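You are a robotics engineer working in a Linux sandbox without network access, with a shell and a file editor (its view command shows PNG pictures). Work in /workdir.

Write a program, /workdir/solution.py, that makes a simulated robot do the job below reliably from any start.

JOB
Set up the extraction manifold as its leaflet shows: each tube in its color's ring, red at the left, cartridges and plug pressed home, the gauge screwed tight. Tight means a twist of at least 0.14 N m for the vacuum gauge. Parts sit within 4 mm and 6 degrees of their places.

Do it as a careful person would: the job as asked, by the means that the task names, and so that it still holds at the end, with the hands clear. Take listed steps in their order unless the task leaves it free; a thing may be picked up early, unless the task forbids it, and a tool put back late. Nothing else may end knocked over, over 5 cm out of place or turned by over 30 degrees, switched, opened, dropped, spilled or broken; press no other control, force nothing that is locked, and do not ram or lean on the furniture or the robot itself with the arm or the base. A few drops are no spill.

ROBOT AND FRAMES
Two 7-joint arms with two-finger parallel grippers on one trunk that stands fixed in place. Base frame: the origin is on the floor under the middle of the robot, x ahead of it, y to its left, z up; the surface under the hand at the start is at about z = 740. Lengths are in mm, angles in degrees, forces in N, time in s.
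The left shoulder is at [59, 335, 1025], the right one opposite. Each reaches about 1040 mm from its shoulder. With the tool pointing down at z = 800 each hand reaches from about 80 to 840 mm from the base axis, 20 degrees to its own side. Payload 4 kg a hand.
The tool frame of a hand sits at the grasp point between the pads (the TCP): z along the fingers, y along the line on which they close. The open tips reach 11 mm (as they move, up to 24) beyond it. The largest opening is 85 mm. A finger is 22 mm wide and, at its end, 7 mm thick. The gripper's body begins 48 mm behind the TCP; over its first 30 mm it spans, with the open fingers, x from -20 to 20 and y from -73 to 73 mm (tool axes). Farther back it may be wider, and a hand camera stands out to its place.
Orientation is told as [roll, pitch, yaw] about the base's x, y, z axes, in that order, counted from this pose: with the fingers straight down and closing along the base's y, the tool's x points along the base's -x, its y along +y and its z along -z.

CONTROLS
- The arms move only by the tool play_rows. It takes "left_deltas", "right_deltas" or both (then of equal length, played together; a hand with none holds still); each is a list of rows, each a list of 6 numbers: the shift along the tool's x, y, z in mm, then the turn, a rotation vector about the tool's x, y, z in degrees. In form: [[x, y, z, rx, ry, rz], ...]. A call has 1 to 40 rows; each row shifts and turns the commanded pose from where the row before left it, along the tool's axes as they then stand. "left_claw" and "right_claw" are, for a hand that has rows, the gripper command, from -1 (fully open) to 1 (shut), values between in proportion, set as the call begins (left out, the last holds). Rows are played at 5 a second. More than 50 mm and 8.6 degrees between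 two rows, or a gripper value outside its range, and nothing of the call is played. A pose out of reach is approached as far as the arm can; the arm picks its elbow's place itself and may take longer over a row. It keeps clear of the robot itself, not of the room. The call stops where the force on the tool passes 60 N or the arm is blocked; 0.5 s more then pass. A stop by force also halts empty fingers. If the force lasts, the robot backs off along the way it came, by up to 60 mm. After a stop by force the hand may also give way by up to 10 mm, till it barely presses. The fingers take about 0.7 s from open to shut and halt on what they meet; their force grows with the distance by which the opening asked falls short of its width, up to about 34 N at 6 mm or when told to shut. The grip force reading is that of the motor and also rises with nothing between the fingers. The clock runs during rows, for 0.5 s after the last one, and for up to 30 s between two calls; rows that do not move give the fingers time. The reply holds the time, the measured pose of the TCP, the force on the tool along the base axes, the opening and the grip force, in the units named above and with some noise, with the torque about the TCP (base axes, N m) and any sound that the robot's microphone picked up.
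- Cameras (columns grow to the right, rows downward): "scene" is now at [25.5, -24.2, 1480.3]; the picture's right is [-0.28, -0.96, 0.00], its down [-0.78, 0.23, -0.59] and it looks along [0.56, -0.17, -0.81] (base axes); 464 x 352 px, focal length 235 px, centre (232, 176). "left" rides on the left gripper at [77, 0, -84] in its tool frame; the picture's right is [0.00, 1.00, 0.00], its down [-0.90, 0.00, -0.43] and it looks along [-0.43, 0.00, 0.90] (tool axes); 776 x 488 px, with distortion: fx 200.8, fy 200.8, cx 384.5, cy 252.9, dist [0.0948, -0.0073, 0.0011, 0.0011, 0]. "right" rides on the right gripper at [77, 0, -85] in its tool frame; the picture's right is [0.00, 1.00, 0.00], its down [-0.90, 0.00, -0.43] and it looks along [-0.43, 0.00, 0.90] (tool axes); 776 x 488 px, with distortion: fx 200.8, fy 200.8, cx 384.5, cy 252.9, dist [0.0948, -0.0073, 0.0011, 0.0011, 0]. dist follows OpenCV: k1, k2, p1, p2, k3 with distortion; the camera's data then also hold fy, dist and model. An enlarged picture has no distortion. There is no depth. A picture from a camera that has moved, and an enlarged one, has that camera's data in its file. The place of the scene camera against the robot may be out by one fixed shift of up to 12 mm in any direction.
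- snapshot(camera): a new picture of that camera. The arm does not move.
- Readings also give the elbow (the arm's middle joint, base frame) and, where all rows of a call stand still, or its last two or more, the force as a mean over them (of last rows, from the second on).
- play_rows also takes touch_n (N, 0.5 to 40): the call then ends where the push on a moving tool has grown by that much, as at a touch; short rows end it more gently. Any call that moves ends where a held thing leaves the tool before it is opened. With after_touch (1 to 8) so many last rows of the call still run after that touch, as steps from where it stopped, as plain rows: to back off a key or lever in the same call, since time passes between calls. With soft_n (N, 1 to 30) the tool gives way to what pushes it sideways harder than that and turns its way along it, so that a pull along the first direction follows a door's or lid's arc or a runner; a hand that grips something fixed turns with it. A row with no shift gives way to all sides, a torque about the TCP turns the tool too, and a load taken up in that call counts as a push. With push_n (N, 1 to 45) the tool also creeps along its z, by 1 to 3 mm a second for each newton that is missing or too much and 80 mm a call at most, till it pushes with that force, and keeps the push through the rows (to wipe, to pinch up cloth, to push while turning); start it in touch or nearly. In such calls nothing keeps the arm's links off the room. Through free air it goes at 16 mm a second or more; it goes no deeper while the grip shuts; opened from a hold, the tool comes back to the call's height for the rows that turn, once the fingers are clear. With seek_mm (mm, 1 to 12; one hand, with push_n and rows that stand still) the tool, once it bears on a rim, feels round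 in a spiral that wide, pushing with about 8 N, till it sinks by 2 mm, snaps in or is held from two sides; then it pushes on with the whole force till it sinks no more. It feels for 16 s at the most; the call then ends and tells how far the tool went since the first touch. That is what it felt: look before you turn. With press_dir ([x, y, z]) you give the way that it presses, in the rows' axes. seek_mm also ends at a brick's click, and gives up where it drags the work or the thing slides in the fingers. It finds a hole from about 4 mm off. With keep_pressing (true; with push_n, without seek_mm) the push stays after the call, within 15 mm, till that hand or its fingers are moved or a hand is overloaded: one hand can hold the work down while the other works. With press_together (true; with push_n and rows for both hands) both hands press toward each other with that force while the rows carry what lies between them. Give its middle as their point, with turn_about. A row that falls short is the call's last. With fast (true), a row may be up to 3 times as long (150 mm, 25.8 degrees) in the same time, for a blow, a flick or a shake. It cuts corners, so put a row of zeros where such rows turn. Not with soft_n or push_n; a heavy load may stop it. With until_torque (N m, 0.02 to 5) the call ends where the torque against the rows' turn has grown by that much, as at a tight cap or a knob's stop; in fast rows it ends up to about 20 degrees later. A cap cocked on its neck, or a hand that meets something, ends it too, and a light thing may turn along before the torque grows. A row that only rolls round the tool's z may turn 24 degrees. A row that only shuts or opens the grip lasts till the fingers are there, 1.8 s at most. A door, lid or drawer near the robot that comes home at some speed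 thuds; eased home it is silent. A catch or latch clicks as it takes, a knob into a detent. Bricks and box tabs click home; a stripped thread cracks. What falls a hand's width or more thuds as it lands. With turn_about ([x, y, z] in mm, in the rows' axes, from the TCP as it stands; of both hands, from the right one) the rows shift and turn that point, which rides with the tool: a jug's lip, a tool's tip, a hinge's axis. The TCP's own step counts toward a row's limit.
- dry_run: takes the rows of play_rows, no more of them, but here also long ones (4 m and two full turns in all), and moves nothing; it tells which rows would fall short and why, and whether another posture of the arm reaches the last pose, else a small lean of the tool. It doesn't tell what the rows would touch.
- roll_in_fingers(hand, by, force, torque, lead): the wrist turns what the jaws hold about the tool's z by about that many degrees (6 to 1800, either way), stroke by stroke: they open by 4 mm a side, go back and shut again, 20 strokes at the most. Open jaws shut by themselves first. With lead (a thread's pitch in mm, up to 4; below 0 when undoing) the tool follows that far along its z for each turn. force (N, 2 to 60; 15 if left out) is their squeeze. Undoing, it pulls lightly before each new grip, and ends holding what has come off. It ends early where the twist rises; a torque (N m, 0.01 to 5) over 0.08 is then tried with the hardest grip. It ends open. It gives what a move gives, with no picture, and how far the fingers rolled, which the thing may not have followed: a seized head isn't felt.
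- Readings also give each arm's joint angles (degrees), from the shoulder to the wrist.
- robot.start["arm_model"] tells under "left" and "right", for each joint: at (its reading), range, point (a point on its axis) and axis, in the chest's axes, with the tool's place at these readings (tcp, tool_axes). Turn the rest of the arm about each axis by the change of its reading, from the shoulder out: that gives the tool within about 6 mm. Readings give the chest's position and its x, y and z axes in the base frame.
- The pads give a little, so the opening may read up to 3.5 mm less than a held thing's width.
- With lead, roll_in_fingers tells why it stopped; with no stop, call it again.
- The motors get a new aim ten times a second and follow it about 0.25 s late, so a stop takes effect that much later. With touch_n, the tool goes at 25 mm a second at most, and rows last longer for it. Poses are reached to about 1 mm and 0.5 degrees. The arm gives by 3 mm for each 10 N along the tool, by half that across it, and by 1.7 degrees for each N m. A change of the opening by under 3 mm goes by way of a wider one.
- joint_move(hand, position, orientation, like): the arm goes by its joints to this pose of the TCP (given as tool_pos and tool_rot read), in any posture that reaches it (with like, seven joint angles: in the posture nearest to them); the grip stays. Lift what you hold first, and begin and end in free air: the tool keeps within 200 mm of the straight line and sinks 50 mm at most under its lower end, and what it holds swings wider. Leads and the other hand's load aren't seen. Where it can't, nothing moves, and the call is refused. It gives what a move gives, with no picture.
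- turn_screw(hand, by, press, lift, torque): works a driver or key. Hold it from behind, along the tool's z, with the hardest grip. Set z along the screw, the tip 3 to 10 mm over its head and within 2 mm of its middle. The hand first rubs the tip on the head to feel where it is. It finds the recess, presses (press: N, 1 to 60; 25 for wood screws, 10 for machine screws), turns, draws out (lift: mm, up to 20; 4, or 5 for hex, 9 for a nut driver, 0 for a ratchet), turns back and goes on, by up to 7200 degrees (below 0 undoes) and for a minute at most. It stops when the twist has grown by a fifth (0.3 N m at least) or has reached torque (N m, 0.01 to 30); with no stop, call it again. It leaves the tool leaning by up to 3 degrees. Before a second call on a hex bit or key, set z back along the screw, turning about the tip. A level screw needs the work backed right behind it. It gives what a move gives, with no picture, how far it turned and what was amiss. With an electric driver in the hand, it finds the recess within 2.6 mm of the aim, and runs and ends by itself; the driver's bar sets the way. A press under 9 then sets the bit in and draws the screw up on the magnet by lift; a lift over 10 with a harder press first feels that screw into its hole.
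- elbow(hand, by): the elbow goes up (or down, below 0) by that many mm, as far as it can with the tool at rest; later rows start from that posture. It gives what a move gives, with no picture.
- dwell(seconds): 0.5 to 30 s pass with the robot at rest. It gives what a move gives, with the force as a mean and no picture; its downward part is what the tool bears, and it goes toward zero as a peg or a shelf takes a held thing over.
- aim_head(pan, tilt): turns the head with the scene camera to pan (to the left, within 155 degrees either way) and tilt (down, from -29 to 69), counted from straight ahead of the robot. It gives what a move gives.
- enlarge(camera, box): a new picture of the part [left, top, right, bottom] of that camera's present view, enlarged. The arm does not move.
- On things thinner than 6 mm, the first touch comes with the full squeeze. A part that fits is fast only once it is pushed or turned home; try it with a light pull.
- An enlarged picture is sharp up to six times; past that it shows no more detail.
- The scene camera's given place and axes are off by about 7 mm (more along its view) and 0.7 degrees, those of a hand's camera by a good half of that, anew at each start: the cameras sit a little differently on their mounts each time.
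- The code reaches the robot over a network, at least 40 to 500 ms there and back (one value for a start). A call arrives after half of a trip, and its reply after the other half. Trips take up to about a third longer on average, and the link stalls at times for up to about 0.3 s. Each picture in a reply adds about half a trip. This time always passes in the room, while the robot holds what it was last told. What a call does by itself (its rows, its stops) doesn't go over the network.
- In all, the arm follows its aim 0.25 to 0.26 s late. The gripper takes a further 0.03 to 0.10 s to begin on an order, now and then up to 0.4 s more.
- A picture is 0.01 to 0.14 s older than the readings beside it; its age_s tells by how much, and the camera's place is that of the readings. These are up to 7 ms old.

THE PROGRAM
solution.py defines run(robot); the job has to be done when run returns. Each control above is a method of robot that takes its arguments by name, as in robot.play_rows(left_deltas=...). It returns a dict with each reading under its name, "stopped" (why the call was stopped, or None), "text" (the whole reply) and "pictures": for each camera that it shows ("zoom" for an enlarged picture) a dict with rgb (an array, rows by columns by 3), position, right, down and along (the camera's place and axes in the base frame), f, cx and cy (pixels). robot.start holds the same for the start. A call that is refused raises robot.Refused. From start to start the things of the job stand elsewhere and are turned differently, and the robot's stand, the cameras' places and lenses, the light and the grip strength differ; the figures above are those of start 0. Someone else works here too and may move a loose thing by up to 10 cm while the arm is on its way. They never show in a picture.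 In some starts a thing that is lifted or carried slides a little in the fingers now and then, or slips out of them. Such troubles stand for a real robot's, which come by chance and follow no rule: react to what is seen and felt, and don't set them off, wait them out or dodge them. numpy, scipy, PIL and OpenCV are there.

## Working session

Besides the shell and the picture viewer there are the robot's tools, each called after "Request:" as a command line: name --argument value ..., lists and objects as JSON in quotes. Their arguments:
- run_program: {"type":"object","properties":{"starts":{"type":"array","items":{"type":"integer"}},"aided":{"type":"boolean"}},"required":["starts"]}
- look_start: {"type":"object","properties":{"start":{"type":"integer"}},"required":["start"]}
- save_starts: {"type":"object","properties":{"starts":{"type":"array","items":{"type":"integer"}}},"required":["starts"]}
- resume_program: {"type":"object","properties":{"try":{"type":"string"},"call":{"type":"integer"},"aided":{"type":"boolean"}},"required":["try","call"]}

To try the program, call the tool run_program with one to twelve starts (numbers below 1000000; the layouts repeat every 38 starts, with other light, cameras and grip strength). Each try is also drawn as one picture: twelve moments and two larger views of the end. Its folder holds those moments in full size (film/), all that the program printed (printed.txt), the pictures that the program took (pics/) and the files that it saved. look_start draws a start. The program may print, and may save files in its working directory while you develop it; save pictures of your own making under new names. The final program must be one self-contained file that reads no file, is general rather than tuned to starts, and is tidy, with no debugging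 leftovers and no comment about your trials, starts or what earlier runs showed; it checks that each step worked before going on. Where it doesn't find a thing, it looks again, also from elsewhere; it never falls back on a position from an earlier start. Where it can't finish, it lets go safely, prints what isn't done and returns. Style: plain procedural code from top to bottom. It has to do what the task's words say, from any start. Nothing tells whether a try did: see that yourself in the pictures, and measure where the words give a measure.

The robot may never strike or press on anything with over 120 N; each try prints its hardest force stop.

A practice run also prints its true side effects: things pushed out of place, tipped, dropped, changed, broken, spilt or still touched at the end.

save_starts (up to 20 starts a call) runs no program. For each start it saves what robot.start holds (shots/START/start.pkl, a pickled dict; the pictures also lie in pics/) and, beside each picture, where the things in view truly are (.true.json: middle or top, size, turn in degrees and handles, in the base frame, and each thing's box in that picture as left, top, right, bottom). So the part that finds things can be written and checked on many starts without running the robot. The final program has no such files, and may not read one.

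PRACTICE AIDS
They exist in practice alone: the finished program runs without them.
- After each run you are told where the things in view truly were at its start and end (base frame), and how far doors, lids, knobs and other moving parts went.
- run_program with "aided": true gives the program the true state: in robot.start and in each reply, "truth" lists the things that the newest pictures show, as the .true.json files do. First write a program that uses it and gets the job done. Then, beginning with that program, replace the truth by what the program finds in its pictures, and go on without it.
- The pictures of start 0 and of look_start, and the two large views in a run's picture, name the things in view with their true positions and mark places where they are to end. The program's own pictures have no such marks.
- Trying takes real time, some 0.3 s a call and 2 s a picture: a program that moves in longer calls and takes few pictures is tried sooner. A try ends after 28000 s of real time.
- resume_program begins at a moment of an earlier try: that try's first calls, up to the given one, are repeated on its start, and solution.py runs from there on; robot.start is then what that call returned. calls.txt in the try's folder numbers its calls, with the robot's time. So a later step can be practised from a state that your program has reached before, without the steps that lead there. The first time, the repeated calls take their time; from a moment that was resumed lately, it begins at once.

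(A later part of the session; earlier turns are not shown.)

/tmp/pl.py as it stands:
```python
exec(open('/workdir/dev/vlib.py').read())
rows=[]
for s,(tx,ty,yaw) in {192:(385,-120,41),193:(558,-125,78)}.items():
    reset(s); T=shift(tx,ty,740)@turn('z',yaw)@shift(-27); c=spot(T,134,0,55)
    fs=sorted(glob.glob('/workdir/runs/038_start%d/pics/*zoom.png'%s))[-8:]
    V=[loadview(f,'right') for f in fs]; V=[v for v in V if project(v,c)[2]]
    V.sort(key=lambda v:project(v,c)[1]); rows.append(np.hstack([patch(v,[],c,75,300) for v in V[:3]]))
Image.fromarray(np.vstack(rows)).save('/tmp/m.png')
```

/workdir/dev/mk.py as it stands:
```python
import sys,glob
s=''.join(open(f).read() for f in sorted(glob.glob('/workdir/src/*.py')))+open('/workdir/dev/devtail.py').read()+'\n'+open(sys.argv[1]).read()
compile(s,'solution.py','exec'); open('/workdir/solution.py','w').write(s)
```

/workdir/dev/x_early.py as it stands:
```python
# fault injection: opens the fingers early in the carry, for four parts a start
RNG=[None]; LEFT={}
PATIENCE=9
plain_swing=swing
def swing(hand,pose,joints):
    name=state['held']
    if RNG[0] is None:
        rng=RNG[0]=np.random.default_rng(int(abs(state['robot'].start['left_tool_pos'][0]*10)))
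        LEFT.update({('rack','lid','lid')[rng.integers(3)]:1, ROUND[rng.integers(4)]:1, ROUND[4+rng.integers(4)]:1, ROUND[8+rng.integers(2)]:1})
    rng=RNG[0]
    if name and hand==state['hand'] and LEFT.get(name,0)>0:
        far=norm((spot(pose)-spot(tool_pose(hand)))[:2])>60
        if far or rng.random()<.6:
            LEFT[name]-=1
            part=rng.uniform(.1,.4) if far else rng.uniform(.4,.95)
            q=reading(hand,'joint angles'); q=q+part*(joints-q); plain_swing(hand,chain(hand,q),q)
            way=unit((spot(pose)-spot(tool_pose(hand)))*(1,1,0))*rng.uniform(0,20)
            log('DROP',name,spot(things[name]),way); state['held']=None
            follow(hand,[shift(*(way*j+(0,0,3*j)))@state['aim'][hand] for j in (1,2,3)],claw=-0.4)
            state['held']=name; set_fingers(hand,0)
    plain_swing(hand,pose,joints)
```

Request:
run_program --starts '[251,252,253,254,255,256,257,258,259,260,261,262]'

```text
start 251: the program ran to its end; ended at 1044 s after 413 calls; force stops 0; side effects: none; picture: runs/047_start251/film.png
truly, at the start (base frame, mm): glass manifold tank middle [486.0, -150.0, 788.0], turned -110.0 degrees; tube rack middle [664.0, -425.0, 780.0], turned -174.0 degrees; manifold lid middle [654.0, -166.0, 767.0], turned -86.0 degrees; red collection tube middle [536.0, 105.0, 782.0], turned -96.0 degrees; yellow collection tube middle [448.0, 114.0, 782.0], turned -96.0 degrees; green collection tube middle [580.0, 100.0, 782.0], turned -96.0 degrees; blue collection tube middle [492.0, 109.0, 782.0], turned -96.0 degrees; extraction cartridge middle [396.0, 64.0, 749.0], turned 177.0 degrees; extraction cartridge middle [489.0, 63.0, 782.0], turned -96.0 degrees; extraction cartridge middle [533.0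, 59.0, 782.0], turned -96.0 degrees; extraction cartridge middle [634.0, -26.0, 749.0], turned -106.0 degrees; vacuum gauge middle [754.0, 104.0, 758.0], turned -139.0 degrees; parts holder middle [537.0, 80.0, 756.0], turned -96.0 degrees; manifold leaflet middle [864.0, -150.0, 873.0], turned -90.0 degrees
truly, at the end (base frame, mm): glass manifold tank middle [486.0, -150.0, 788.0], turned -110.0 degrees; tube rack middle [494.0, -127.0, 794.0], turned -110.0 degrees; manifold lid middle [496.0, -126.0, 844.0], turned -111.0 degrees; red collection tube middle [514.0, -72.0, 795.0], turned -162.0 degrees; yellow collection tube middle [500.0, -108.0, 795.0], turned -72.0 degrees; green collection tube middle [487.0, -144.0, 795.0], turned -133.0 degrees; blue collection tube middle [474.0, -181.0, 795.0], turned -117.0 degrees; extraction cartridge middle [502.0, -108.0, 899.0], turned -35.0 degrees; extraction cartridge middle [489.0, -144.0, 899.0], turned -94.0 degrees; extraction cartridge middle [516.0, -73.0, 899.0], turned -124.0 degrees; extraction cartridge middle [476.0, -179.0, 899.0], turned 175.0 degrees; vacuum gauge middle [424.0, -241.0, 800.0], turned -44.0 degrees; cover nut middle [575.0, -672.0, 847.0], turned -90.0 degrees; pump head cover middle [575.0, -730.0, 838.0], turned -90.0 degrees; blue t-shirt middle [468.0, 608.0, 784.0], its own corners (two of the hem, then the upper outer ends) [[562.0, 616.0, 744.0], [457.0, 588.0, 742.0], [548.0, 736.0, 752.0], [537.0, 548.0, 741.0]], the middle of its top edge [357.0, 640.0, 744.0], 12% lying open; rotor spider middle [569.0, -730.0, 833.0], turned -90.0 degrees
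The manifold is set up; the gauge is tight at 0.20 N m.

start 252: the program ran to its end; ended at 1160 s after 436 calls; force stops 0; side effects: none; picture: runs/047_start252/film.png
truly, at the start (base frame, mm): glass manifold tank middle [415.0, -292.0, 788.0], turned -4.0 degrees; tube rack middle [626.0, -496.0, 780.0], turned 38.0 degrees; manifold lid middle [687.0, -285.0, 767.0], turned 72.0 degrees; red collection tube middle [566.0, 19.0, 782.0], turned -99.0 degrees; yellow collection tube middle [480.0, 33.0, 782.0], turned -99.0 degrees; green collection tube middle [610.0, 12.0, 782.0], turned -99.0 degrees; blue collection tube middle [523.0, 26.0, 782.0], turned -99.0 degrees; extraction cartridge middle [474.0, -13.0, 782.0], turned -99.0 degrees; extraction cartridge middle [518.0, -21.0, 782.0], turned -99.0 degrees; extraction cartridge middle [516.0, -163.0, 749.0], turned -89.0 degrees; extraction cartridge middle [674.0, -37.0, 753.0], turned -119.0 degrees; vacuum gauge middle [746.0, 5.0, 758.0], turned 122.0 degrees; vent plug middle [747.0, -134.0, 754.0], turned -90.0 degrees; parts holder middle [567.0, -5.0, 756.0], turned -99.0 degrees
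truly, at the end (base frame, mm): glass manifold tank middle [416.0, -292.0, 788.0], turned -4.0 degrees; tube rack middle [389.0, -291.0, 794.0], turned -4.0 degrees; manifold lid middle [389.0, -291.0, 844.0], turned 176.0 degrees; red collection tube middle [332.0, -286.0, 795.0], turned -75.0 degrees; yellow collection tube middle [370.0, -289.0, 795.0], turned -88.0 degrees; green collection tube middle [407.0, -292.0, 795.0], turned -73.0 degrees; blue collection tube middle [446.0, -295.0, 795.0], turned -178.0 degrees; extraction cartridge middle [332.0, -287.0, 899.0], turned -97.0 degrees; extraction cartridge middle [446.0, -295.0, 899.0], turned -78.0 degrees; extraction cartridge middle [370.0, -290.0, 899.0], turned 178.0 degrees; extraction cartridge middle [408.0, -293.0, 899.0], turned 175.0 degrees; vacuum gauge middle [520.0, -326.0, 800.0], turned -143.0 degrees; vent plug middle [524.0, -274.0, 796.0], turned 159.0 degrees; blue t-shirt middle [468.0, 508.0, 784.0], its own corners (two of the hem, then the upper outer ends) [[562.0, 516.0, 744.0], [457.0, 488.0, 742.0], [548.0, 636.0, 752.0], [537.0, 448.0, 741.0]], the middle of its top edge [357.0, 540.0, 744.0], 12% lying open; cover nut middle [575.0, -772.0, 847.0], turned -90.0 degrees; pump head cover middle [575.0, -830.0, 838.0], turned -90.0 degrees
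Trying again: the way to the lid is blocked.
The manifold is set up; the gauge is tight at 0.20 N m.

start 253: the program ran to its end; ended at 970 s after 443 calls; force stops 0; side effects: none; picture: runs/047_start253/film.png
truly, at the start (base frame, mm): glass manifold tank middle [436.0, -182.0, 788.0], turned 6.0 degrees; tube rack middle [464.0, -396.0, 780.0], turned -56.0 degrees; manifold lid middle [737.0, -243.0, 767.0], turned -95.0 degrees; red collection tube middle [655.0, -2.0, 782.0], turned -90.0 degrees; yellow collection tube middle [567.0, -2.0, 782.0], turned -90.0 degrees; green collection tube middle [699.0, -2.0, 782.0], turned -90.0 degrees; blue collection tube middle [611.0, -2.0, 782.0], turned -90.0 degrees; extraction cartridge middle [508.0, -72.0, 749.0], turned -80.0 degrees; extraction cartridge middle [613.0, -48.0, 782.0], turned -90.0 degrees; extraction cartridge middle [657.0, -48.0, 782.0], turned -90.0 degrees; extraction cartridge middle [688.0, -116.0, 749.0], turned -87.0 degrees; vacuum gauge middle [721.0, 58.0, 758.0], turned 23.0 degrees; vent plug middle [787.0, -54.0, 754.0], turned 73.0 degrees; parts holder middle [659.0, -26.0, 756.0], turned -90.0 degrees
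truly, at the end (base frame, mm): glass manifold tank middle [436.0, -182.0, 788.0], turned 6.0 degrees; tube rack middle [409.0, -185.0, 794.0], turned 6.0 degrees; manifold lid middle [410.0, -185.0, 844.0], turned 6.0 degrees; red collection tube middle [352.0, -191.0, 795.0], turned -10.0 degrees; yellow collection tube middle [390.0, -187.0, 795.0], turned -129.0 degrees; green collection tube middle [427.0, -183.0, 795.0], turned -129.0 degrees; blue collection tube middle [466.0, -179.0, 795.0], turned -9.0 degrees; extraction cartridge middle [391.0, -187.0, 899.0], turned 167.0 degrees; extraction cartridge middle [353.0, -191.0, 899.0], turned -51.0 degrees; extraction cartridge middle [467.0, -179.0, 899.0], turned -79.0 degrees; extraction cartridge middle [429.0, -183.0, 899.0], turned 4.0 degrees; vacuum gauge middle [545.0, -197.0, 800.0], turned 105.0 degrees; vent plug middle [540.0, -145.0, 796.0], turned -12.0 degrees; blue t-shirt middle [518.0, 508.0, 784.0], its own corners (two of the hem, then the upper outer ends) [[612.0, 516.0, 744.0], [507.0, 488.0, 742.0], [598.0, 636.0, 752.0], [587.0, 448.0, 741.0]], the middle of its top edge [407.0, 540.0, 744.0], 12% lying open; cover nut middle [625.0, -772.0, 847.0], turned -90.0 degrees; pump head cover middle [625.0, -830.0, 838.0], turned -90.0 degrees
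The manifold is set up; the gauge is tight at 0.24 N m.

start 254: the program ran to its end; ended at 1062 s after 485 calls; force stops 0; side effects: none; picture: runs/047_start254/film.png
truly, at the start (base frame, mm): glass manifold tank middle [425.0, -149.0, 788.0], turned 15.0 degrees; tube rack middle [607.0, -361.0, 780.0], turned 82.0 degrees; manifold lid middle [691.0, -97.0, 767.0], turned -97.0 degrees; red collection tube middle [605.0, 148.0, 782.0], turned -90.0 degrees; yellow collection tube middle [517.0, 148.0, 782.0], turned -90.0 degrees; green collection tube middle [649.0, 148.0, 782.0], turned -90.0 degrees; blue collection tube middle [561.0, 148.0, 782.0], turned -90.0 degrees; extraction cartridge middle [425.0, 123.0, 749.0], turned 80.0 degrees; extraction cartridge middle [563.0, 102.0, 782.0], turned -90.0 degrees; extraction cartridge middle [478.0, 3.0, 749.0], turned -110.0 degrees; extraction cartridge middle [651.0, 102.0, 782.0], turned -90.0 degrees; vacuum gauge middle [713.0, 235.0, 758.0], turned -2.0 degrees; vent plug middle [665.0, 56.0, 754.0], turned 70.0 degrees; parts holder middle [609.0, 124.0, 756.0], turned -90.0 degrees
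truly, at the end (base frame, mm): glass manifold tank middle [425.0, -149.0, 788.0], turned 15.0 degrees; tube rack middle [400.0, -158.0, 794.0], turned 16.0 degrees; manifold lid middle [399.0, -156.0, 844.0], turned -165.0 degrees; red collection tube middle [346.0, -173.0, 795.0], turned 106.0 degrees; yellow collection tube middle [383.0, -164.0, 795.0], turned -119.0 degrees; green collection tube middle [418.0, -153.0, 795.0], turned -44.0 degrees; blue collection tube middle [455.0, -142.0, 795.0], turned 1.0 degrees; extraction cartridge middle [454.0, -141.0, 899.0], turned -158.0 degrees; extraction cartridge middle [417.0, -151.0, 899.0], turned -70.0 degrees; extraction cartridge middle [381.0, -162.0, 899.0], turned -161.0 degrees; extraction cartridge middle [344.0, -172.0, 899.0], turned -54.0 degrees; vacuum gauge middle [535.0, -146.0, 800.0], turned 117.0 degrees; vent plug middle [521.0, -96.0, 796.0], turned 129.0 degrees; cover nut middle [575.0, -622.0, 847.0], turned -90.0 degrees; pump head cover middle [575.0, -680.0, 838.0], turned -90.0 degrees; rotor spider middle [569.0, -680.0, 833.0], turned -90.0 degrees
Trying again: the gauge is not where it was.
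The manifold is set up; the gauge is tight at 0.20 N m.

start 255: the program ran to its end; ended at 1010 s after 448 calls; force stops 0; side effects: none; picture: runs/047_start255/film.png
truly, at the start (base frame, mm): glass manifold tank middle [444.0, -112.0, 788.0], turned -162.0 degrees; tube rack middle [514.0, -374.0, 780.0], turned -70.0 degrees; manifold lid middle [665.0, -90.0, 767.0], turned -90.0 degrees; red collection tube middle [605.0, 148.0, 782.0], turned -90.0 degrees; yellow collection tube middle [517.0, 148.0, 782.0], turned -90.0 degrees; green collection tube middle [649.0, 148.0, 782.0], turned -90.0 degrees; blue collection tube middle [561.0, 148.0, 782.0], turned -90.0 degrees; extraction cartridge middle [414.0, 28.0, 749.0], turned -149.0 degrees; extraction cartridge middle [586.0, 97.0, 782.0], turned -122.0 degrees; extraction cartridge middle [619.0, 43.0, 749.0], turned -100.0 degrees; extraction cartridge middle [651.0, 102.0, 782.0], turned -90.0 degrees; vacuum gauge middle [705.0, 167.0, 763.0], turned -139.0 degrees; parts holder middle [609.0, 124.0, 756.0], turned -90.0 degrees
truly, at the end (base frame, mm): glass manifold tank middle [444.0, -112.0, 788.0], turned -162.0 degrees; tube rack middle [468.0, -104.0, 794.0], turned -162.0 degrees; manifold lid middle [470.0, -104.0, 844.0], turned -162.0 degrees; red collection tube middle [522.0, -87.0, 795.0], turned -87.0 degrees; yellow collection tube middle [486.0, -98.0, 795.0], turned -117.0 degrees; green collection tube middle [449.0, -110.0, 795.0], turned -12.0 degrees; blue collection tube middle [413.0, -122.0, 795.0], turned 2.0 degrees; extraction cartridge middle [452.0, -110.0, 899.0], turned -149.0 degrees; extraction cartridge middle [416.0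, -122.0, 899.0], turned -112.0 degrees; extraction cartridge middle [524.0, -86.0, 899.0], turned -141.0 degrees; extraction cartridge middle [488.0, -98.0, 899.0], turned -64.0 degrees; vacuum gauge middle [334.0, -121.0, 800.0], turned 179.0 degrees; vent plug middle [350.0, -170.0, 796.0], turned 175.0 degrees; cover nut middle [575.0, -622.0, 847.0], turned -90.0 degrees; pump head cover middle [575.0, -680.0, 838.0], turned -90.0 degrees; rotor spider middle [569.0, -680.0, 833.0], turned -90.0 degrees
The manifold is set up; the gauge is tight at 0.28 N m.

start 256: the program ran to its end; ended at 957 s after 432 calls; force stops 0; side effects: none; picture: runs/047_start256/film.png
truly, at the start (base frame, mm): glass manifold tank middle [499.0, -206.0, 788.0], turned -89.0 degrees; tube rack middle [557.0, -435.0, 780.0], turned 0.0 degrees; manifold lid middle [648.0, -228.0, 767.0], turned -59.0 degrees; red collection tube middle [669.0, 99.0, 782.0], turned -90.0 degrees; yellow collection tube middle [581.0, 99.0, 782.0], turned -90.0 degrees; green collection tube middle [713.0, 99.0, 782.0], turned -90.0 degrees; blue collection tube middle [625.0, 99.0, 782.0], turned -90.0 degrees; extraction cartridge middle [463.0, 22.0, 749.0], turned 17.0 degrees; extraction cartridge middle [627.0, 52.0, 782.0], turned -90.0 degrees; extraction cartridge middle [582.0, -36.0, 749.0], turned 4.0 degrees; extraction cartridge middle [715.0, 53.0, 782.0], turned -90.0 degrees; vacuum gauge middle [795.0, 137.0, 758.0], turned -126.0 degrees; vent plug middle [720.0, 13.0, 754.0], turned -119.0 degrees; parts holder middle [673.0, 75.0, 756.0], turned -90.0 degrees
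truly, at the end (base frame, mm): glass manifold tank middle [499.0, -206.0, 788.0], turned -89.0 degrees; tube rack middle [499.0, -180.0, 794.0], turned -89.0 degrees; manifold lid middle [498.0, -179.0, 844.0], turned -89.0 degrees; red collection tube middle [498.0, -122.0, 795.0], turned -179.0 degrees; yellow collection tube middle [498.0, -160.0, 795.0], turned -105.0 degrees; green collection tube middle [499.0, -200.0, 795.0], turned 0.0 degrees; blue collection tube middle [500.0, -237.0, 795.0], turned -89.0 degrees; extraction cartridge middle [499.0, -198.0, 899.0], turned -147.0 degrees; extraction cartridge middle [497.0, -122.0, 899.0], turned -73.0 degrees; extraction cartridge middle [498.0, -160.0, 899.0], turned -156.0 degrees; extraction cartridge middle [500.0, -236.0, 899.0], turned -156.0 degrees; vacuum gauge middle [475.0, -313.0, 800.0], turned -100.0 degrees; vent plug middle [527.0, -312.0, 796.0], turned -88.0 degrees; cover nut middle [625.0, -672.0, 847.0], turned -90.0 degrees; blue t-shirt middle [518.0, 608.0, 784.0], its own corners (two of the hem, then the upper outer ends) [[612.0, 616.0, 744.0], [507.0, 588.0, 742.0], [598.0, 736.0, 752.0], [587.0, 548.0, 741.0]], the middle of its top edge [407.0, 640.0, 744.0], 12% lying open; pump head cover middle [625.0, -730.0, 838.0], turned -90.0 degrees
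Trying again: the cartridge 4 does not go in.
The manifold is set up; the gauge is tight at 0.19 N m.

start 257: the program ran to its end; ended at 988 s after 431 calls; force stops 0; side effects: none; picture: runs/047_start257/film.png
truly, at the start (base frame, mm): glass manifold tank middle [485.0, -195.0, 788.0], turned 160.0 degrees; tube rack middle [532.0, -470.0, 780.0], turned -148.0 degrees; manifold lid middle [706.0, -227.0, 767.0], turned 94.0 degrees; red collection tube middle [646.0, 96.0, 782.0], turned -92.0 degrees; yellow collection tube middle [558.0, 99.0, 782.0], turned -92.0 degrees; green collection tube middle [690.0, 94.0, 782.0], turned -92.0 degrees; blue collection tube middle [602.0, 97.0, 782.0], turned -92.0 degrees; extraction cartridge middle [491.0, -56.0, 749.0], turned -177.0 degrees; extraction cartridge middle [603.0, 51.0, 782.0], turned -92.0 degrees; extraction cartridge middle [598.0, -32.0, 749.0], turned 142.0 degrees; extraction cartridge middle [707.0, 29.0, 753.0], turned -25.0 degrees; vacuum gauge middle [782.0, 118.0, 760.0], turned -48.0 degrees; vent plug middle [771.0, 15.0, 754.0], turned -83.0 degrees; parts holder middle [650.0, 72.0, 756.0], turned -92.0 degrees
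truly, at the end (base frame, mm): glass manifold tank middle [485.0, -194.0, 788.0], turned 160.0 degrees; tube rack middle [509.0, -204.0, 794.0], turned 160.0 degrees; manifold lid middle [510.0, -204.0, 844.0], turned 159.0 degrees; red collection tube middle [563.0, -224.0, 795.0], turned -111.0 degrees; yellow collection tube middle [528.0, -211.0, 795.0], turned -177.0 degrees; green collection tube middle [491.0, -197.0, 795.0], turned -51.0 degrees; blue collection tube middle [456.0, -185.0, 795.0], turned -41.0 degrees; extraction cartridge middle [457.0, -184.0, 899.0], turned 177.0 degrees; extraction cartridge middle [528.0, -210.0, 899.0], turned -88.0 degrees; extraction cartridge middle [563.0, -224.0, 899.0], turned 170.0 degrees; extraction cartridge middle [492.0, -197.0, 899.0], turned -126.0 degrees; vacuum gauge middle [393.0, -132.0, 800.0], turned -62.0 degrees; vent plug middle [375.0, -181.0, 796.0], turned -148.0 degrees; cover nut middle [625.0, -672.0, 847.0], turned -90.0 degrees; blue t-shirt middle [518.0, 608.0, 784.0], its own corners (two of the hem, then the upper outer ends) [[612.0, 616.0, 744.0], [507.0, 588.0, 742.0], [598.0, 736.0, 752.0], [587.0, 548.0, 741.0]], the middle of its top edge [407.0, 640.0, 744.0], 12% lying open; pump head cover middle [625.0, -730.0, 838.0], turned -90.0 degrees
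The manifold is set up; the gauge is tight at 0.20 N m.

start 258: the program ran to its end; ended at 1036 s after 476 calls; force stops 0; side effects: none; picture: runs/047_start258/film.png
truly, at the start (base frame, mm): glass manifold tank middle [423.0, -107.0, 788.0], turned -163.0 degrees; tube rack middle [616.0, -310.0, 780.0], turned -78.0 degrees; manifold lid middle [650.0, -70.0, 767.0], turned -91.0 degrees; red collection tube middle [621.0, 175.0, 782.0], turned -83.0 degrees; yellow collection tube middle [533.0, 165.0, 782.0], turned -83.0 degrees; green collection tube middle [664.0, 180.0, 782.0], turned -83.0 degrees; blue collection tube middle [577.0, 170.0, 782.0], turned -83.0 degrees; extraction cartridge middle [393.0, 52.0, 749.0], turned -167.0 degrees; extraction cartridge middle [505.0, 43.0, 749.0], turned 7.0 degrees; extraction cartridge middle [628.0, 130.0, 782.0], turned -83.0 degrees; extraction cartridge middle [672.0, 134.0, 782.0], turned -83.0 degrees; vacuum gauge middle [755.0, 220.0, 758.0], turned 17.0 degrees; vent plug middle [692.0, 148.0, 753.0], turned 67.0 degrees; parts holder middle [627.0, 152.0, 756.0], turned -83.0 degrees; manifold leaflet middle [833.0, -177.0, 873.0], turned -95.0 degrees; blue t-shirt middle [468.0, 657.0, 784.0], its own corners (two of the hem, then the upper outer ends) [[562.0, 666.0, 744.0], [458.0, 638.0, 742.0], [549.0, 786.0, 752.0], [537.0, 597.0, 741.0]], the middle of its top edge [357.0, 690.0, 744.0], 12% lying open
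truly, at the end (base frame, mm): glass manifold tank middle [423.0, -107.0, 788.0], turned -163.0 degrees; tube rack middle [449.0, -100.0, 794.0], turned -163.0 degrees; manifold lid middle [450.0, -99.0, 844.0], turned -163.0 degrees; red collection tube middle [503.0, -83.0, 795.0], turned 24.0 degrees; yellow collection tube middle [467.0, -94.0, 795.0], turned -126.0 degrees; green collection tube middle [431.0, -105.0, 795.0], turned -125.0 degrees; blue collection tube middle [395.0, -117.0, 795.0], turned -81.0 degrees; extraction cartridge middle [432.0, -105.0, 899.0], turned -33.0 degrees; extraction cartridge middle [468.0, -94.0, 899.0], turned 3.0 degrees; extraction cartridge middle [396.0, -116.0, 899.0], turned -127.0 degrees; extraction cartridge middle [505.0, -82.0, 899.0], turned -120.0 degrees; vacuum gauge middle [314.0, -114.0, 800.0], turned 33.0 degrees; vent plug middle [329.0, -164.0, 796.0], turned 102.0 degrees; cover nut middle [575.0, -622.0, 847.0], turned -90.0 degrees; pump head cover middle [575.0, -680.0, 838.0], turned -90.0 degrees; rotor spider middle [569.0, -680.0, 833.0], turned -90.0 degrees
The manifold is set up; the gauge is tight at 0.26 N m.

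start 259: the program ran to its end; ended at 1012 s after 435 calls; force stops 0; side effects: none; picture: runs/047_start259/film.png
truly, at the start (base frame, mm): glass manifold tank middle [443.0, -127.0, 788.0], turned 152.0 degrees; tube rack middle [598.0, -399.0, 780.0], turned -7.0 degrees; manifold lid middle [708.0, -75.0, 767.0], turned 109.0 degrees; red collection tube middle [655.0, 148.0, 782.0], turned -90.0 degrees; yellow collection tube middle [567.0, 148.0, 782.0], turned -90.0 degrees; green collection tube middle [699.0, 148.0, 782.0], turned -90.0 degrees; blue collection tube middle [611.0, 148.0, 782.0], turned -90.0 degrees; extraction cartridge middle [448.0, 44.0, 749.0], turned 175.0 degrees; extraction cartridge middle [613.0, 101.0, 782.0], turned -90.0 degrees; extraction cartridge middle [657.0, 102.0, 782.0], turned -90.0 degrees; extraction cartridge middle [701.0, 102.0, 782.0], turned -90.0 degrees; vacuum gauge middle [750.0, 208.0, 758.0], turned -55.0 degrees; vent plug middle [726.0, 65.0, 754.0], turned -17.0 degrees; parts holder middle [659.0, 124.0, 756.0], turned -90.0 degrees
truly, at the end (base frame, mm): glass manifold tank middle [443.0, -127.0, 788.0], turned 152.0 degrees; tube rack middle [467.0, -140.0, 794.0], turned 152.0 degrees; manifold lid middle [466.0, -141.0, 844.0], turned 152.0 degrees; red collection tube middle [517.0, -167.0, 795.0], turned -3.0 degrees; yellow collection tube middle [483.0, -149.0, 795.0], turned -148.0 degrees; green collection tube middle [450.0, -131.0, 795.0], turned -7.0 degrees; blue collection tube middle [417.0, -114.0, 795.0], turned -29.0 degrees; extraction cartridge middle [449.0, -132.0, 899.0], turned -32.0 degrees; extraction cartridge middle [483.0,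 -150.0, 899.0], turned -78.0 degrees; extraction cartridge middle [416.0, -113.0, 899.0], turned -83.0 degrees; extraction cartridge middle [516.0, -168.0, 899.0], turned -54.0 degrees; vacuum gauge middle [361.0, -53.0, 800.0], turned -162.0 degrees; vent plug middle [337.0, -99.0, 796.0], turned -31.0 degrees; cover nut middle [625.0, -622.0, 847.0], turned -90.0 degrees; pump head cover middle [625.0, -680.0, 838.0], turned -90.0 degrees; rotor spider middle [619.0, -680.0, 833.0], turned -90.0 degrees
The manifold is set up; the gauge is tight at 0.19 N m.

start 260: the program ran to its end; ended at 868 s after 416 calls; force stops 0; side effects: none; picture: runs/047_start260/film.png
truly, at the start (base frame, mm): glass manifold tank middle [516.0, -226.0, 788.0], turned 118.0 degrees; tube rack middle [546.0, -434.0, 780.0], turned 16.0 degrees; manifold lid middle [717.0, -248.0, 767.0], turned -98.0 degrees; red collection tube middle [610.0, 16.0, 782.0], turned -82.0 degrees; yellow collection tube middle [522.0, 4.0, 782.0], turned -82.0 degrees; green collection tube middle [653.0, 22.0, 782.0], turned -82.0 degrees; blue collection tube middle [566.0, 10.0, 782.0], turned -82.0 degrees; extraction cartridge middle [531.0, -42.0, 782.0], turned -82.0 degrees; extraction cartridge middle [574.0, -36.0, 782.0], turned -82.0 degrees; extraction cartridge middle [618.0, -29.0, 782.0], turned -82.0 degrees; extraction cartridge middle [675.0, -102.0, 749.0], turned -132.0 degrees; vacuum gauge middle [805.0, 18.0, 758.0], turned -71.0 degrees; vent plug middle [794.0, -143.0, 754.0], turned 70.0 degrees; parts holder middle [617.0, -7.0, 756.0], turned -82.0 degrees; blue t-shirt middle [518.0, 508.0, 784.0], its own corners (two of the hem, then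 the upper outer ends) [[612.0, 516.0, 744.0], [507.0, 488.0, 742.0], [598.0, 636.0, 752.0], [587.0, 448.0, 741.0]], the middle of its top edge [407.0, 540.0, 744.0], 12% lying open
truly, at the end (base frame, mm): glass manifold tank middle [516.0, -226.0, 788.0], turned 118.0 degrees; tube rack middle [527.0, -251.0, 794.0], turned 118.0 degrees; manifold lid middle [529.0, -250.0, 844.0], turned -62.0 degrees; red collection tube middle [554.0, -300.0, 795.0], turned -114.0 degrees; yellow collection tube middle [537.0, -267.0, 795.0], turned -143.0 degrees; green collection tube middle [519.0, -234.0, 795.0], turned -24.0 degrees; blue collection tube middle [500.0, -199.0, 795.0], turned -68.0 degrees; extraction cartridge middle [556.0, -301.0, 899.0], turned -92.0 degrees; extraction cartridge middle [538.0, -267.0, 899.0], turned -90.0 degrees; extraction cartridge middle [502.0, -200.0, 899.0], turned -72.0 degrees; extraction cartridge middle [520.0, -234.0, 899.0], turned 136.0 degrees; vacuum gauge middle [488.0, -119.0, 800.0], turned 174.0 degrees; vent plug middle [443.0, -144.0, 796.0], turned 22.0 degrees; blue t-shirt middle [518.0, 508.0, 784.0], its own corners (two of the hem, then the upper outer ends) [[612.0, 516.0, 744.0], [507.0, 488.0, 742.0], [598.0, 636.0, 752.0], [587.0, 448.0, 741.0]], the middle of its top edge [407.0, 540.0, 744.0], 12% lying open; cover nut middle [625.0, -772.0, 847.0], turned -90.0 degrees; pump head cover middle [625.0, -830.0, 838.0], turned -90.0 degrees
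The manifold is set up; the gauge is tight at 0.19 N m.

start 261: the program ran to its end; ended at 998 s after 461 calls; force stops 0; side effects: none; picture: runs/047_start261/film.png
truly, at the start (base frame, mm): glass manifold tank middle [473.0, -148.0, 788.0], turned -158.0 degrees; tube rack middle [679.0, -349.0, 780.0], turned 59.0 degrees; manifold lid middle [712.0, -125.0, 767.0], turned 89.0 degrees; red collection tube middle [655.0, 148.0, 782.0], turned -90.0 degrees; yellow collection tube middle [567.0, 148.0, 782.0], turned -90.0 degrees; green collection tube middle [699.0, 148.0, 782.0], turned -90.0 degrees; blue collection tube middle [611.0, 148.0, 782.0], turned -90.0 degrees; extraction cartridge middle [493.0, -13.0, 749.0], turned -69.0 degrees; extraction cartridge middle [625.0, 50.0, 751.0], turned 172.0 degrees; extraction cartridge middle [662.0, 34.0, 749.0], turned -14.0 degrees; extraction cartridge middle [706.0, 71.0, 751.0], turned 127.0 degrees; vacuum gauge middle [803.0, 221.0, 758.0], turned 139.0 degrees; vent plug middle [780.0, 72.0, 754.0], turned 11.0 degrees; parts holder middle [659.0, 124.0, 756.0], turned -90.0 degrees; cover nut middle [625.0, -622.0, 847.0], turned -90.0 degrees
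truly, at the end (base frame, mm): glass manifold tank middle [473.0, -148.0, 788.0], turned -158.0 degrees; tube rack middle [497.0, -139.0, 794.0], turned -158.0 degrees; manifold lid middle [498.0, -139.0, 844.0], turned 22.0 degrees; red collection tube middle [549.0, -118.0, 795.0], turned -67.0 degrees; yellow collection tube middle [515.0, -132.0, 795.0], turned -135.0 degrees; green collection tube middle [480.0, -146.0, 795.0], turned -143.0 degrees; blue collection tube middle [445.0, -160.0, 795.0], turned 36.0 degrees; extraction cartridge middle [515.0, -131.0, 899.0], turned 171.0 degrees; extraction cartridge middle [550.0, -117.0, 899.0], turned -8.0 degrees; extraction cartridge middle [445.0, -160.0, 899.0], turned -156.0 degrees; extraction cartridge middle [480.0, -146.0, 899.0], turned -9.0 degrees; vacuum gauge middle [364.0, -164.0, 800.0], turned 120.0 degrees; vent plug middle [384.0, -213.0, 796.0], turned -12.0 degrees; cover nut middle [625.0, -622.0, 847.0], turned -90.0 degrees; pump head cover middle [625.0, -680.0, 838.0], turned -90.0 degrees; rotor spider middle [619.0, -680.0, 833.0], turned -90.0 degrees
Trying again: the lid has slipped out of the fingers.
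The manifold is set up; the gauge is tight at 0.24 N m.

start 262: the program ran to its end; ended at 909 s after 420 calls; force stops 0; side effects: none; picture: runs/047_start262/film.png
truly, at the start (base frame, mm): glass manifold tank middle [530.0, -251.0, 788.0], turned 91.0 degrees; tube rack middle [454.0, -501.0, 780.0], turned 16.0 degrees; manifold lid middle [704.0, -272.0, 767.0], turned -68.0 degrees; red collection tube middle [660.0, 9.0, 782.0], turned -88.0 degrees; yellow collection tube middle [572.0, 6.0, 782.0], turned -88.0 degrees; green collection tube middle [704.0, 11.0, 782.0], turned -88.0 degrees; blue collection tube middle [616.0, 8.0, 782.0], turned -88.0 degrees; extraction cartridge middle [432.0, -27.0, 749.0], turned -17.0 degrees; extraction cartridge middle [620.0, -39.0, 782.0], turned -88.0 degrees; extraction cartridge middle [664.0, -36.0, 782.0], turned -88.0 degrees; extraction cartridge middle [715.0, -66.0, 752.0], turned -35.0 degrees; vacuum gauge middle [745.0, 78.0, 758.0], turned 171.0 degrees; vent plug middle [766.0, -1.0, 759.0], turned -61.0 degrees; parts holder middle [665.0, -15.0, 756.0], turned -88.0 degrees
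truly, at the end (base frame, mm): glass manifold tank middle [530.0, -251.0, 788.0], turned 91.0 degrees; tube rack middle [531.0, -277.0, 794.0], turned 90.0 degrees; manifold lid middle [530.0, -277.0, 844.0], turned -89.0 degrees; red collection tube middle [531.0, -334.0, 795.0], turned -148.0 degrees; yellow collection tube middle [531.0, -295.0, 795.0], turned -132.0 degrees; green collection tube middle [531.0, -259.0, 795.0], turned -120.0 degrees; blue collection tube middle [530.0, -220.0, 795.0], turned -87.0 degrees; extraction cartridge middle [531.0, -334.0, 899.0], turned 166.0 degrees; extraction cartridge middle [531.0, -296.0, 899.0], turned -95.0 degrees; extraction cartridge middle [530.0, -220.0, 899.0], turned -68.0 degrees; extraction cartridge middle [530.0, -258.0, 899.0], turned -164.0 degrees; vacuum gauge middle [555.0, -143.0, 800.0], turned 58.0 degrees; vent plug middle [503.0, -144.0, 796.0], turned -104.0 degrees; blue t-shirt middle [518.0, 508.0, 784.0], its own corners (two of the hem, then the upper outer ends) [[612.0, 516.0, 744.0], [507.0, 488.0, 742.0], [598.0, 636.0, 752.0], [587.0, 448.0, 741.0]], the middle of its top edge [407.0, 540.0, 744.0], 12% lying open; cover nut middle [625.0, -772.0, 847.0], turned -90.0 degrees; pump head cover middle [625.0, -830.0, 838.0], turned -90.0 degrees
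The manifold is set up; the gauge is tight at 0.19 N m.
```

```bash
cd /workdir && cmp solution.py final_047.py && echo same; cat dev/pl.py; ls runs/047_start251/pics | wc -l; export OMP_NUM_THREADS=1 OPENBLAS_NUM_THREADS=1; python dev/pl.py 047_start251 486 -150 -110; cat runs/047_start251/printed.txt
```

```text
same
# pl.py RUN_startN tx ty yaw ... : close-ups of the valve block from the last survey
exec(open('/workdir/dev/vlib.py').read())
rows=[]; a=sys.argv[1:]
for k in range(0,len(a),4):
    r=a[k]; tx,ty,yaw=map(float,a[k+1:k+4])
    reset(int(r.split('start')[1])); T=shift(tx,ty,740)@turn('z',yaw)@shift(-27); c=spot(T,134,0,55)
    fs=sorted(glob.glob('/workdir/runs/%s/pics/*zoom.png'%r))[-8:]
    V=[loadview(f,'right') for f in fs]; V=[v for v in V if project(v,c)[2]]
    V.sort(key=lambda v:project(v,c)[1]); rows.append(np.hstack([patch(v,[],c,75,300) for v in (V*4)[:4]]))
Image.fromarray(np.vstack(rows)).save('/tmp/m.png')
126
The manifold is set up; the gauge is tight at 0.20 N m.
```

View /tmp/m.png

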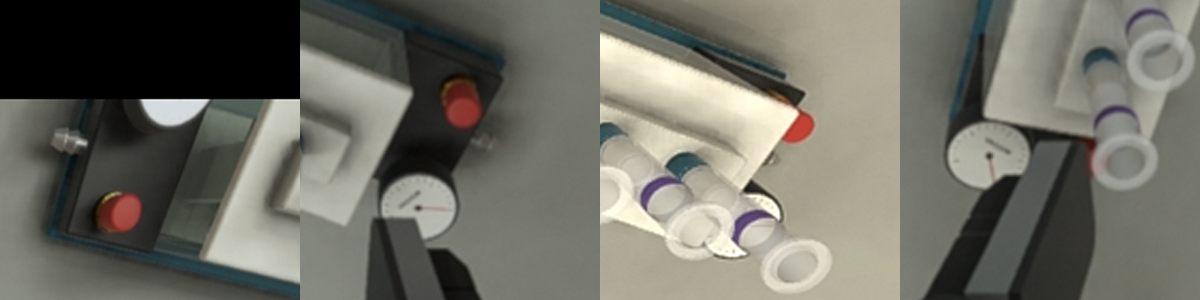

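```bash
cd /workdir && head -5 runs/047_start251/calls.txt | cut -c1-200; for s in $(seq 251 262); do echo "$s snaps $(grep -c -i snap runs/047_start$s/calls.txt) thud $(grep -c -i thud runs/047_start$s/calls.txt) zooms $(ls runs/047_start$s/pics/*zoom.png | wc -l)"; done; cat dev/md.py
```

```text
1 2.8 s joint_move
2 5.1 s joint_move
3 5.5 s enlarge
4 11.8 s joint_move
5 12.2 s enlarge
251 snaps 0 thud 0 zooms 60
252 snaps 0 thud 0 zooms 69
253 snaps 0 thud 0 zooms 60
254 snaps 0 thud 0 zooms 72
255 snaps 0 thud 0 zooms 60
256 snaps 0 thud 0 zooms 62
257 snaps 0 thud 0 zooms 60
258 snaps 0 thud 0 zooms 71
259 snaps 0 thud 0 zooms 60
260 snaps 0 thud 0 zooms 60
261 snaps 0 thud 0 zooms 69
262 snaps 0 thud 0 zooms 60
# md.py names count [layout step]: drops a thing between its place and its seat in every layout and follows the planning chain
sys_argv=__import__('sys').argv; exec(open('/workdir/dev/mc.py').read())
def drops(name,tilt,count,every):
    for s,W in sorted(worlds().items())[::every]:
        rng=np.random.default_rng(s+tilt)
        if name not in W: continue
        got=0
        for _ in range(80):
            reset(s); things.update({k:v.copy() for k,v in W.items()}); state['attempt']=1; seat_all(name)
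            a,b=spot(things[name]),spot(things['tank']); xy=a+(b-a)*rng.uniform(0,1)**2+rng.normal(0,50,3)
            if name in LARGE and tilt: state['fallen'].add(name)
            kind=kind_of(name); p=turn('z',rng.uniform(0,360))@turn('x' if name in LARGE else 'y',tilt)
            p=shift(*(xy-(spot(p,z=25) if name in LARGE else middle(kind,p))))@p; p=shift(z=TABLE-lowest_point(kind,p)-1.5*(name in state['fallen']))@p
            if clearance(p,skin(name) if name in LARGE else spine(kind),[name])<1: continue
            things[name]=p; yield s,p
            got+=1
            if got>=count: break
def chain_of(name):
    out=''
    for _ in range(4):
        try: p=choose_pick([name])
        except Setback: return out+'X'
        if p['name']!=name: return out+'L'
        state.update(held=name,hand=p['hand'],width=p['width'],grip=inverse(p['tool'])@things[name]); kind=kind_of(name)
        things[name]=shift(z=45)@things[name]
        if plan_put(free_seats(name),KINDS[kind]['rise'])[0] is not None: return out+'.'
        places,onward=waiting_places(name); k,_=plan_put(places,60,onward); tag='w'
        if k is None and name in ROUND: places,c=makeshift_places(name); k,_=plan_put(places,60,c); tag='m' 
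        if k is None: return out+'N'
        q=places[k]; state['held']=None
        if tag=='m':
            tag+='%.0f/%.0f '%(tilt_of(q),lowest_point(kind,q)-TABLE)
            q=along(middle(kind,q),spot(turn('z',np.degrees(np.arctan2(q[1,2],q[0,2])))@turn('y',87 if kind=='cartridge' else 90),z=1))@shift(*-middle(kind,np.eye(4))); q=shift(z=TABLE-lowest_point(kind,q))@q
        if name in LARGE and tilt_of(q)<45: state['fallen'].discard(name); q=shift(*spot(q)[:2],TABLE)@turn('z',yaw_of(q))
        things[name]=q; out+=tag
    return out+'LOOP'
if sys.argv[0].endswith('md.py'):
  import collections
  for item in sys.argv[1].split(','):
    name,tilt=item.replace('_',' ').split(':'); R=collections.Counter(); t=time.time()
    for s,p in drops(name,int(tilt),int(sys.argv[2]),int(sys.argv[3]) if len(sys.argv)>3 else 1):
        r=chain_of(name); R[r]+=1
        if not r.endswith('.') and len(sys.argv)>4: print('  ',name,s,r,spot(p).round(),'yaw %.0f'%yaw_of(p),flush=True)
    print(item,sum(R.values()),dict(R),'%.0fs'%(time.time()-t),flush=True)
```

View /workdir/runs/047_start252/film.png

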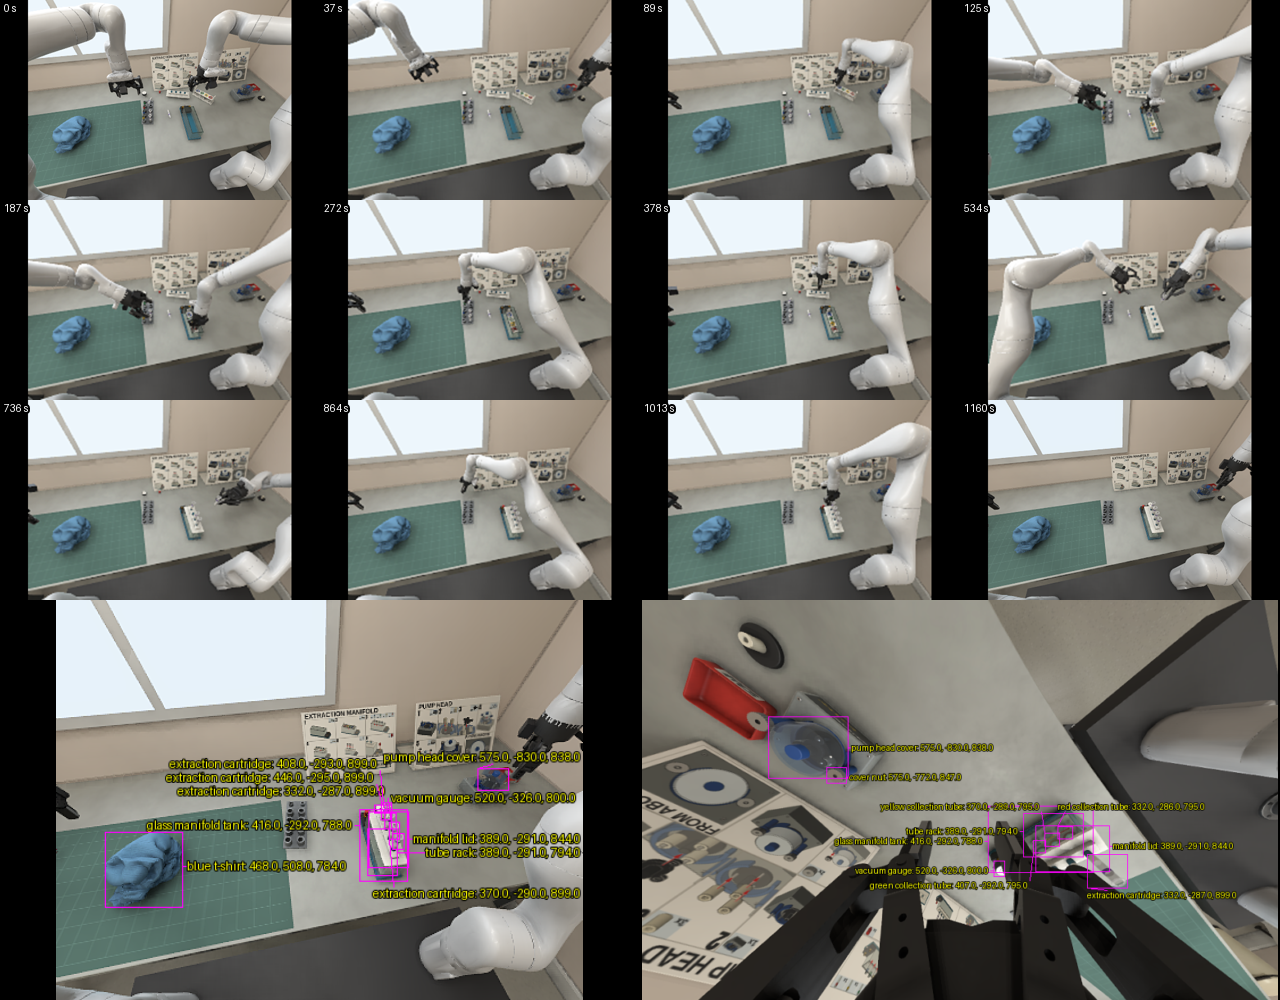

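```bash
cd /workdir && sed -i 's/^PATIENCE=9/PATIENCE=11/' dev/x_early.py && python dev/mk.py dev/x_early.py
```

```text
(no output)
```

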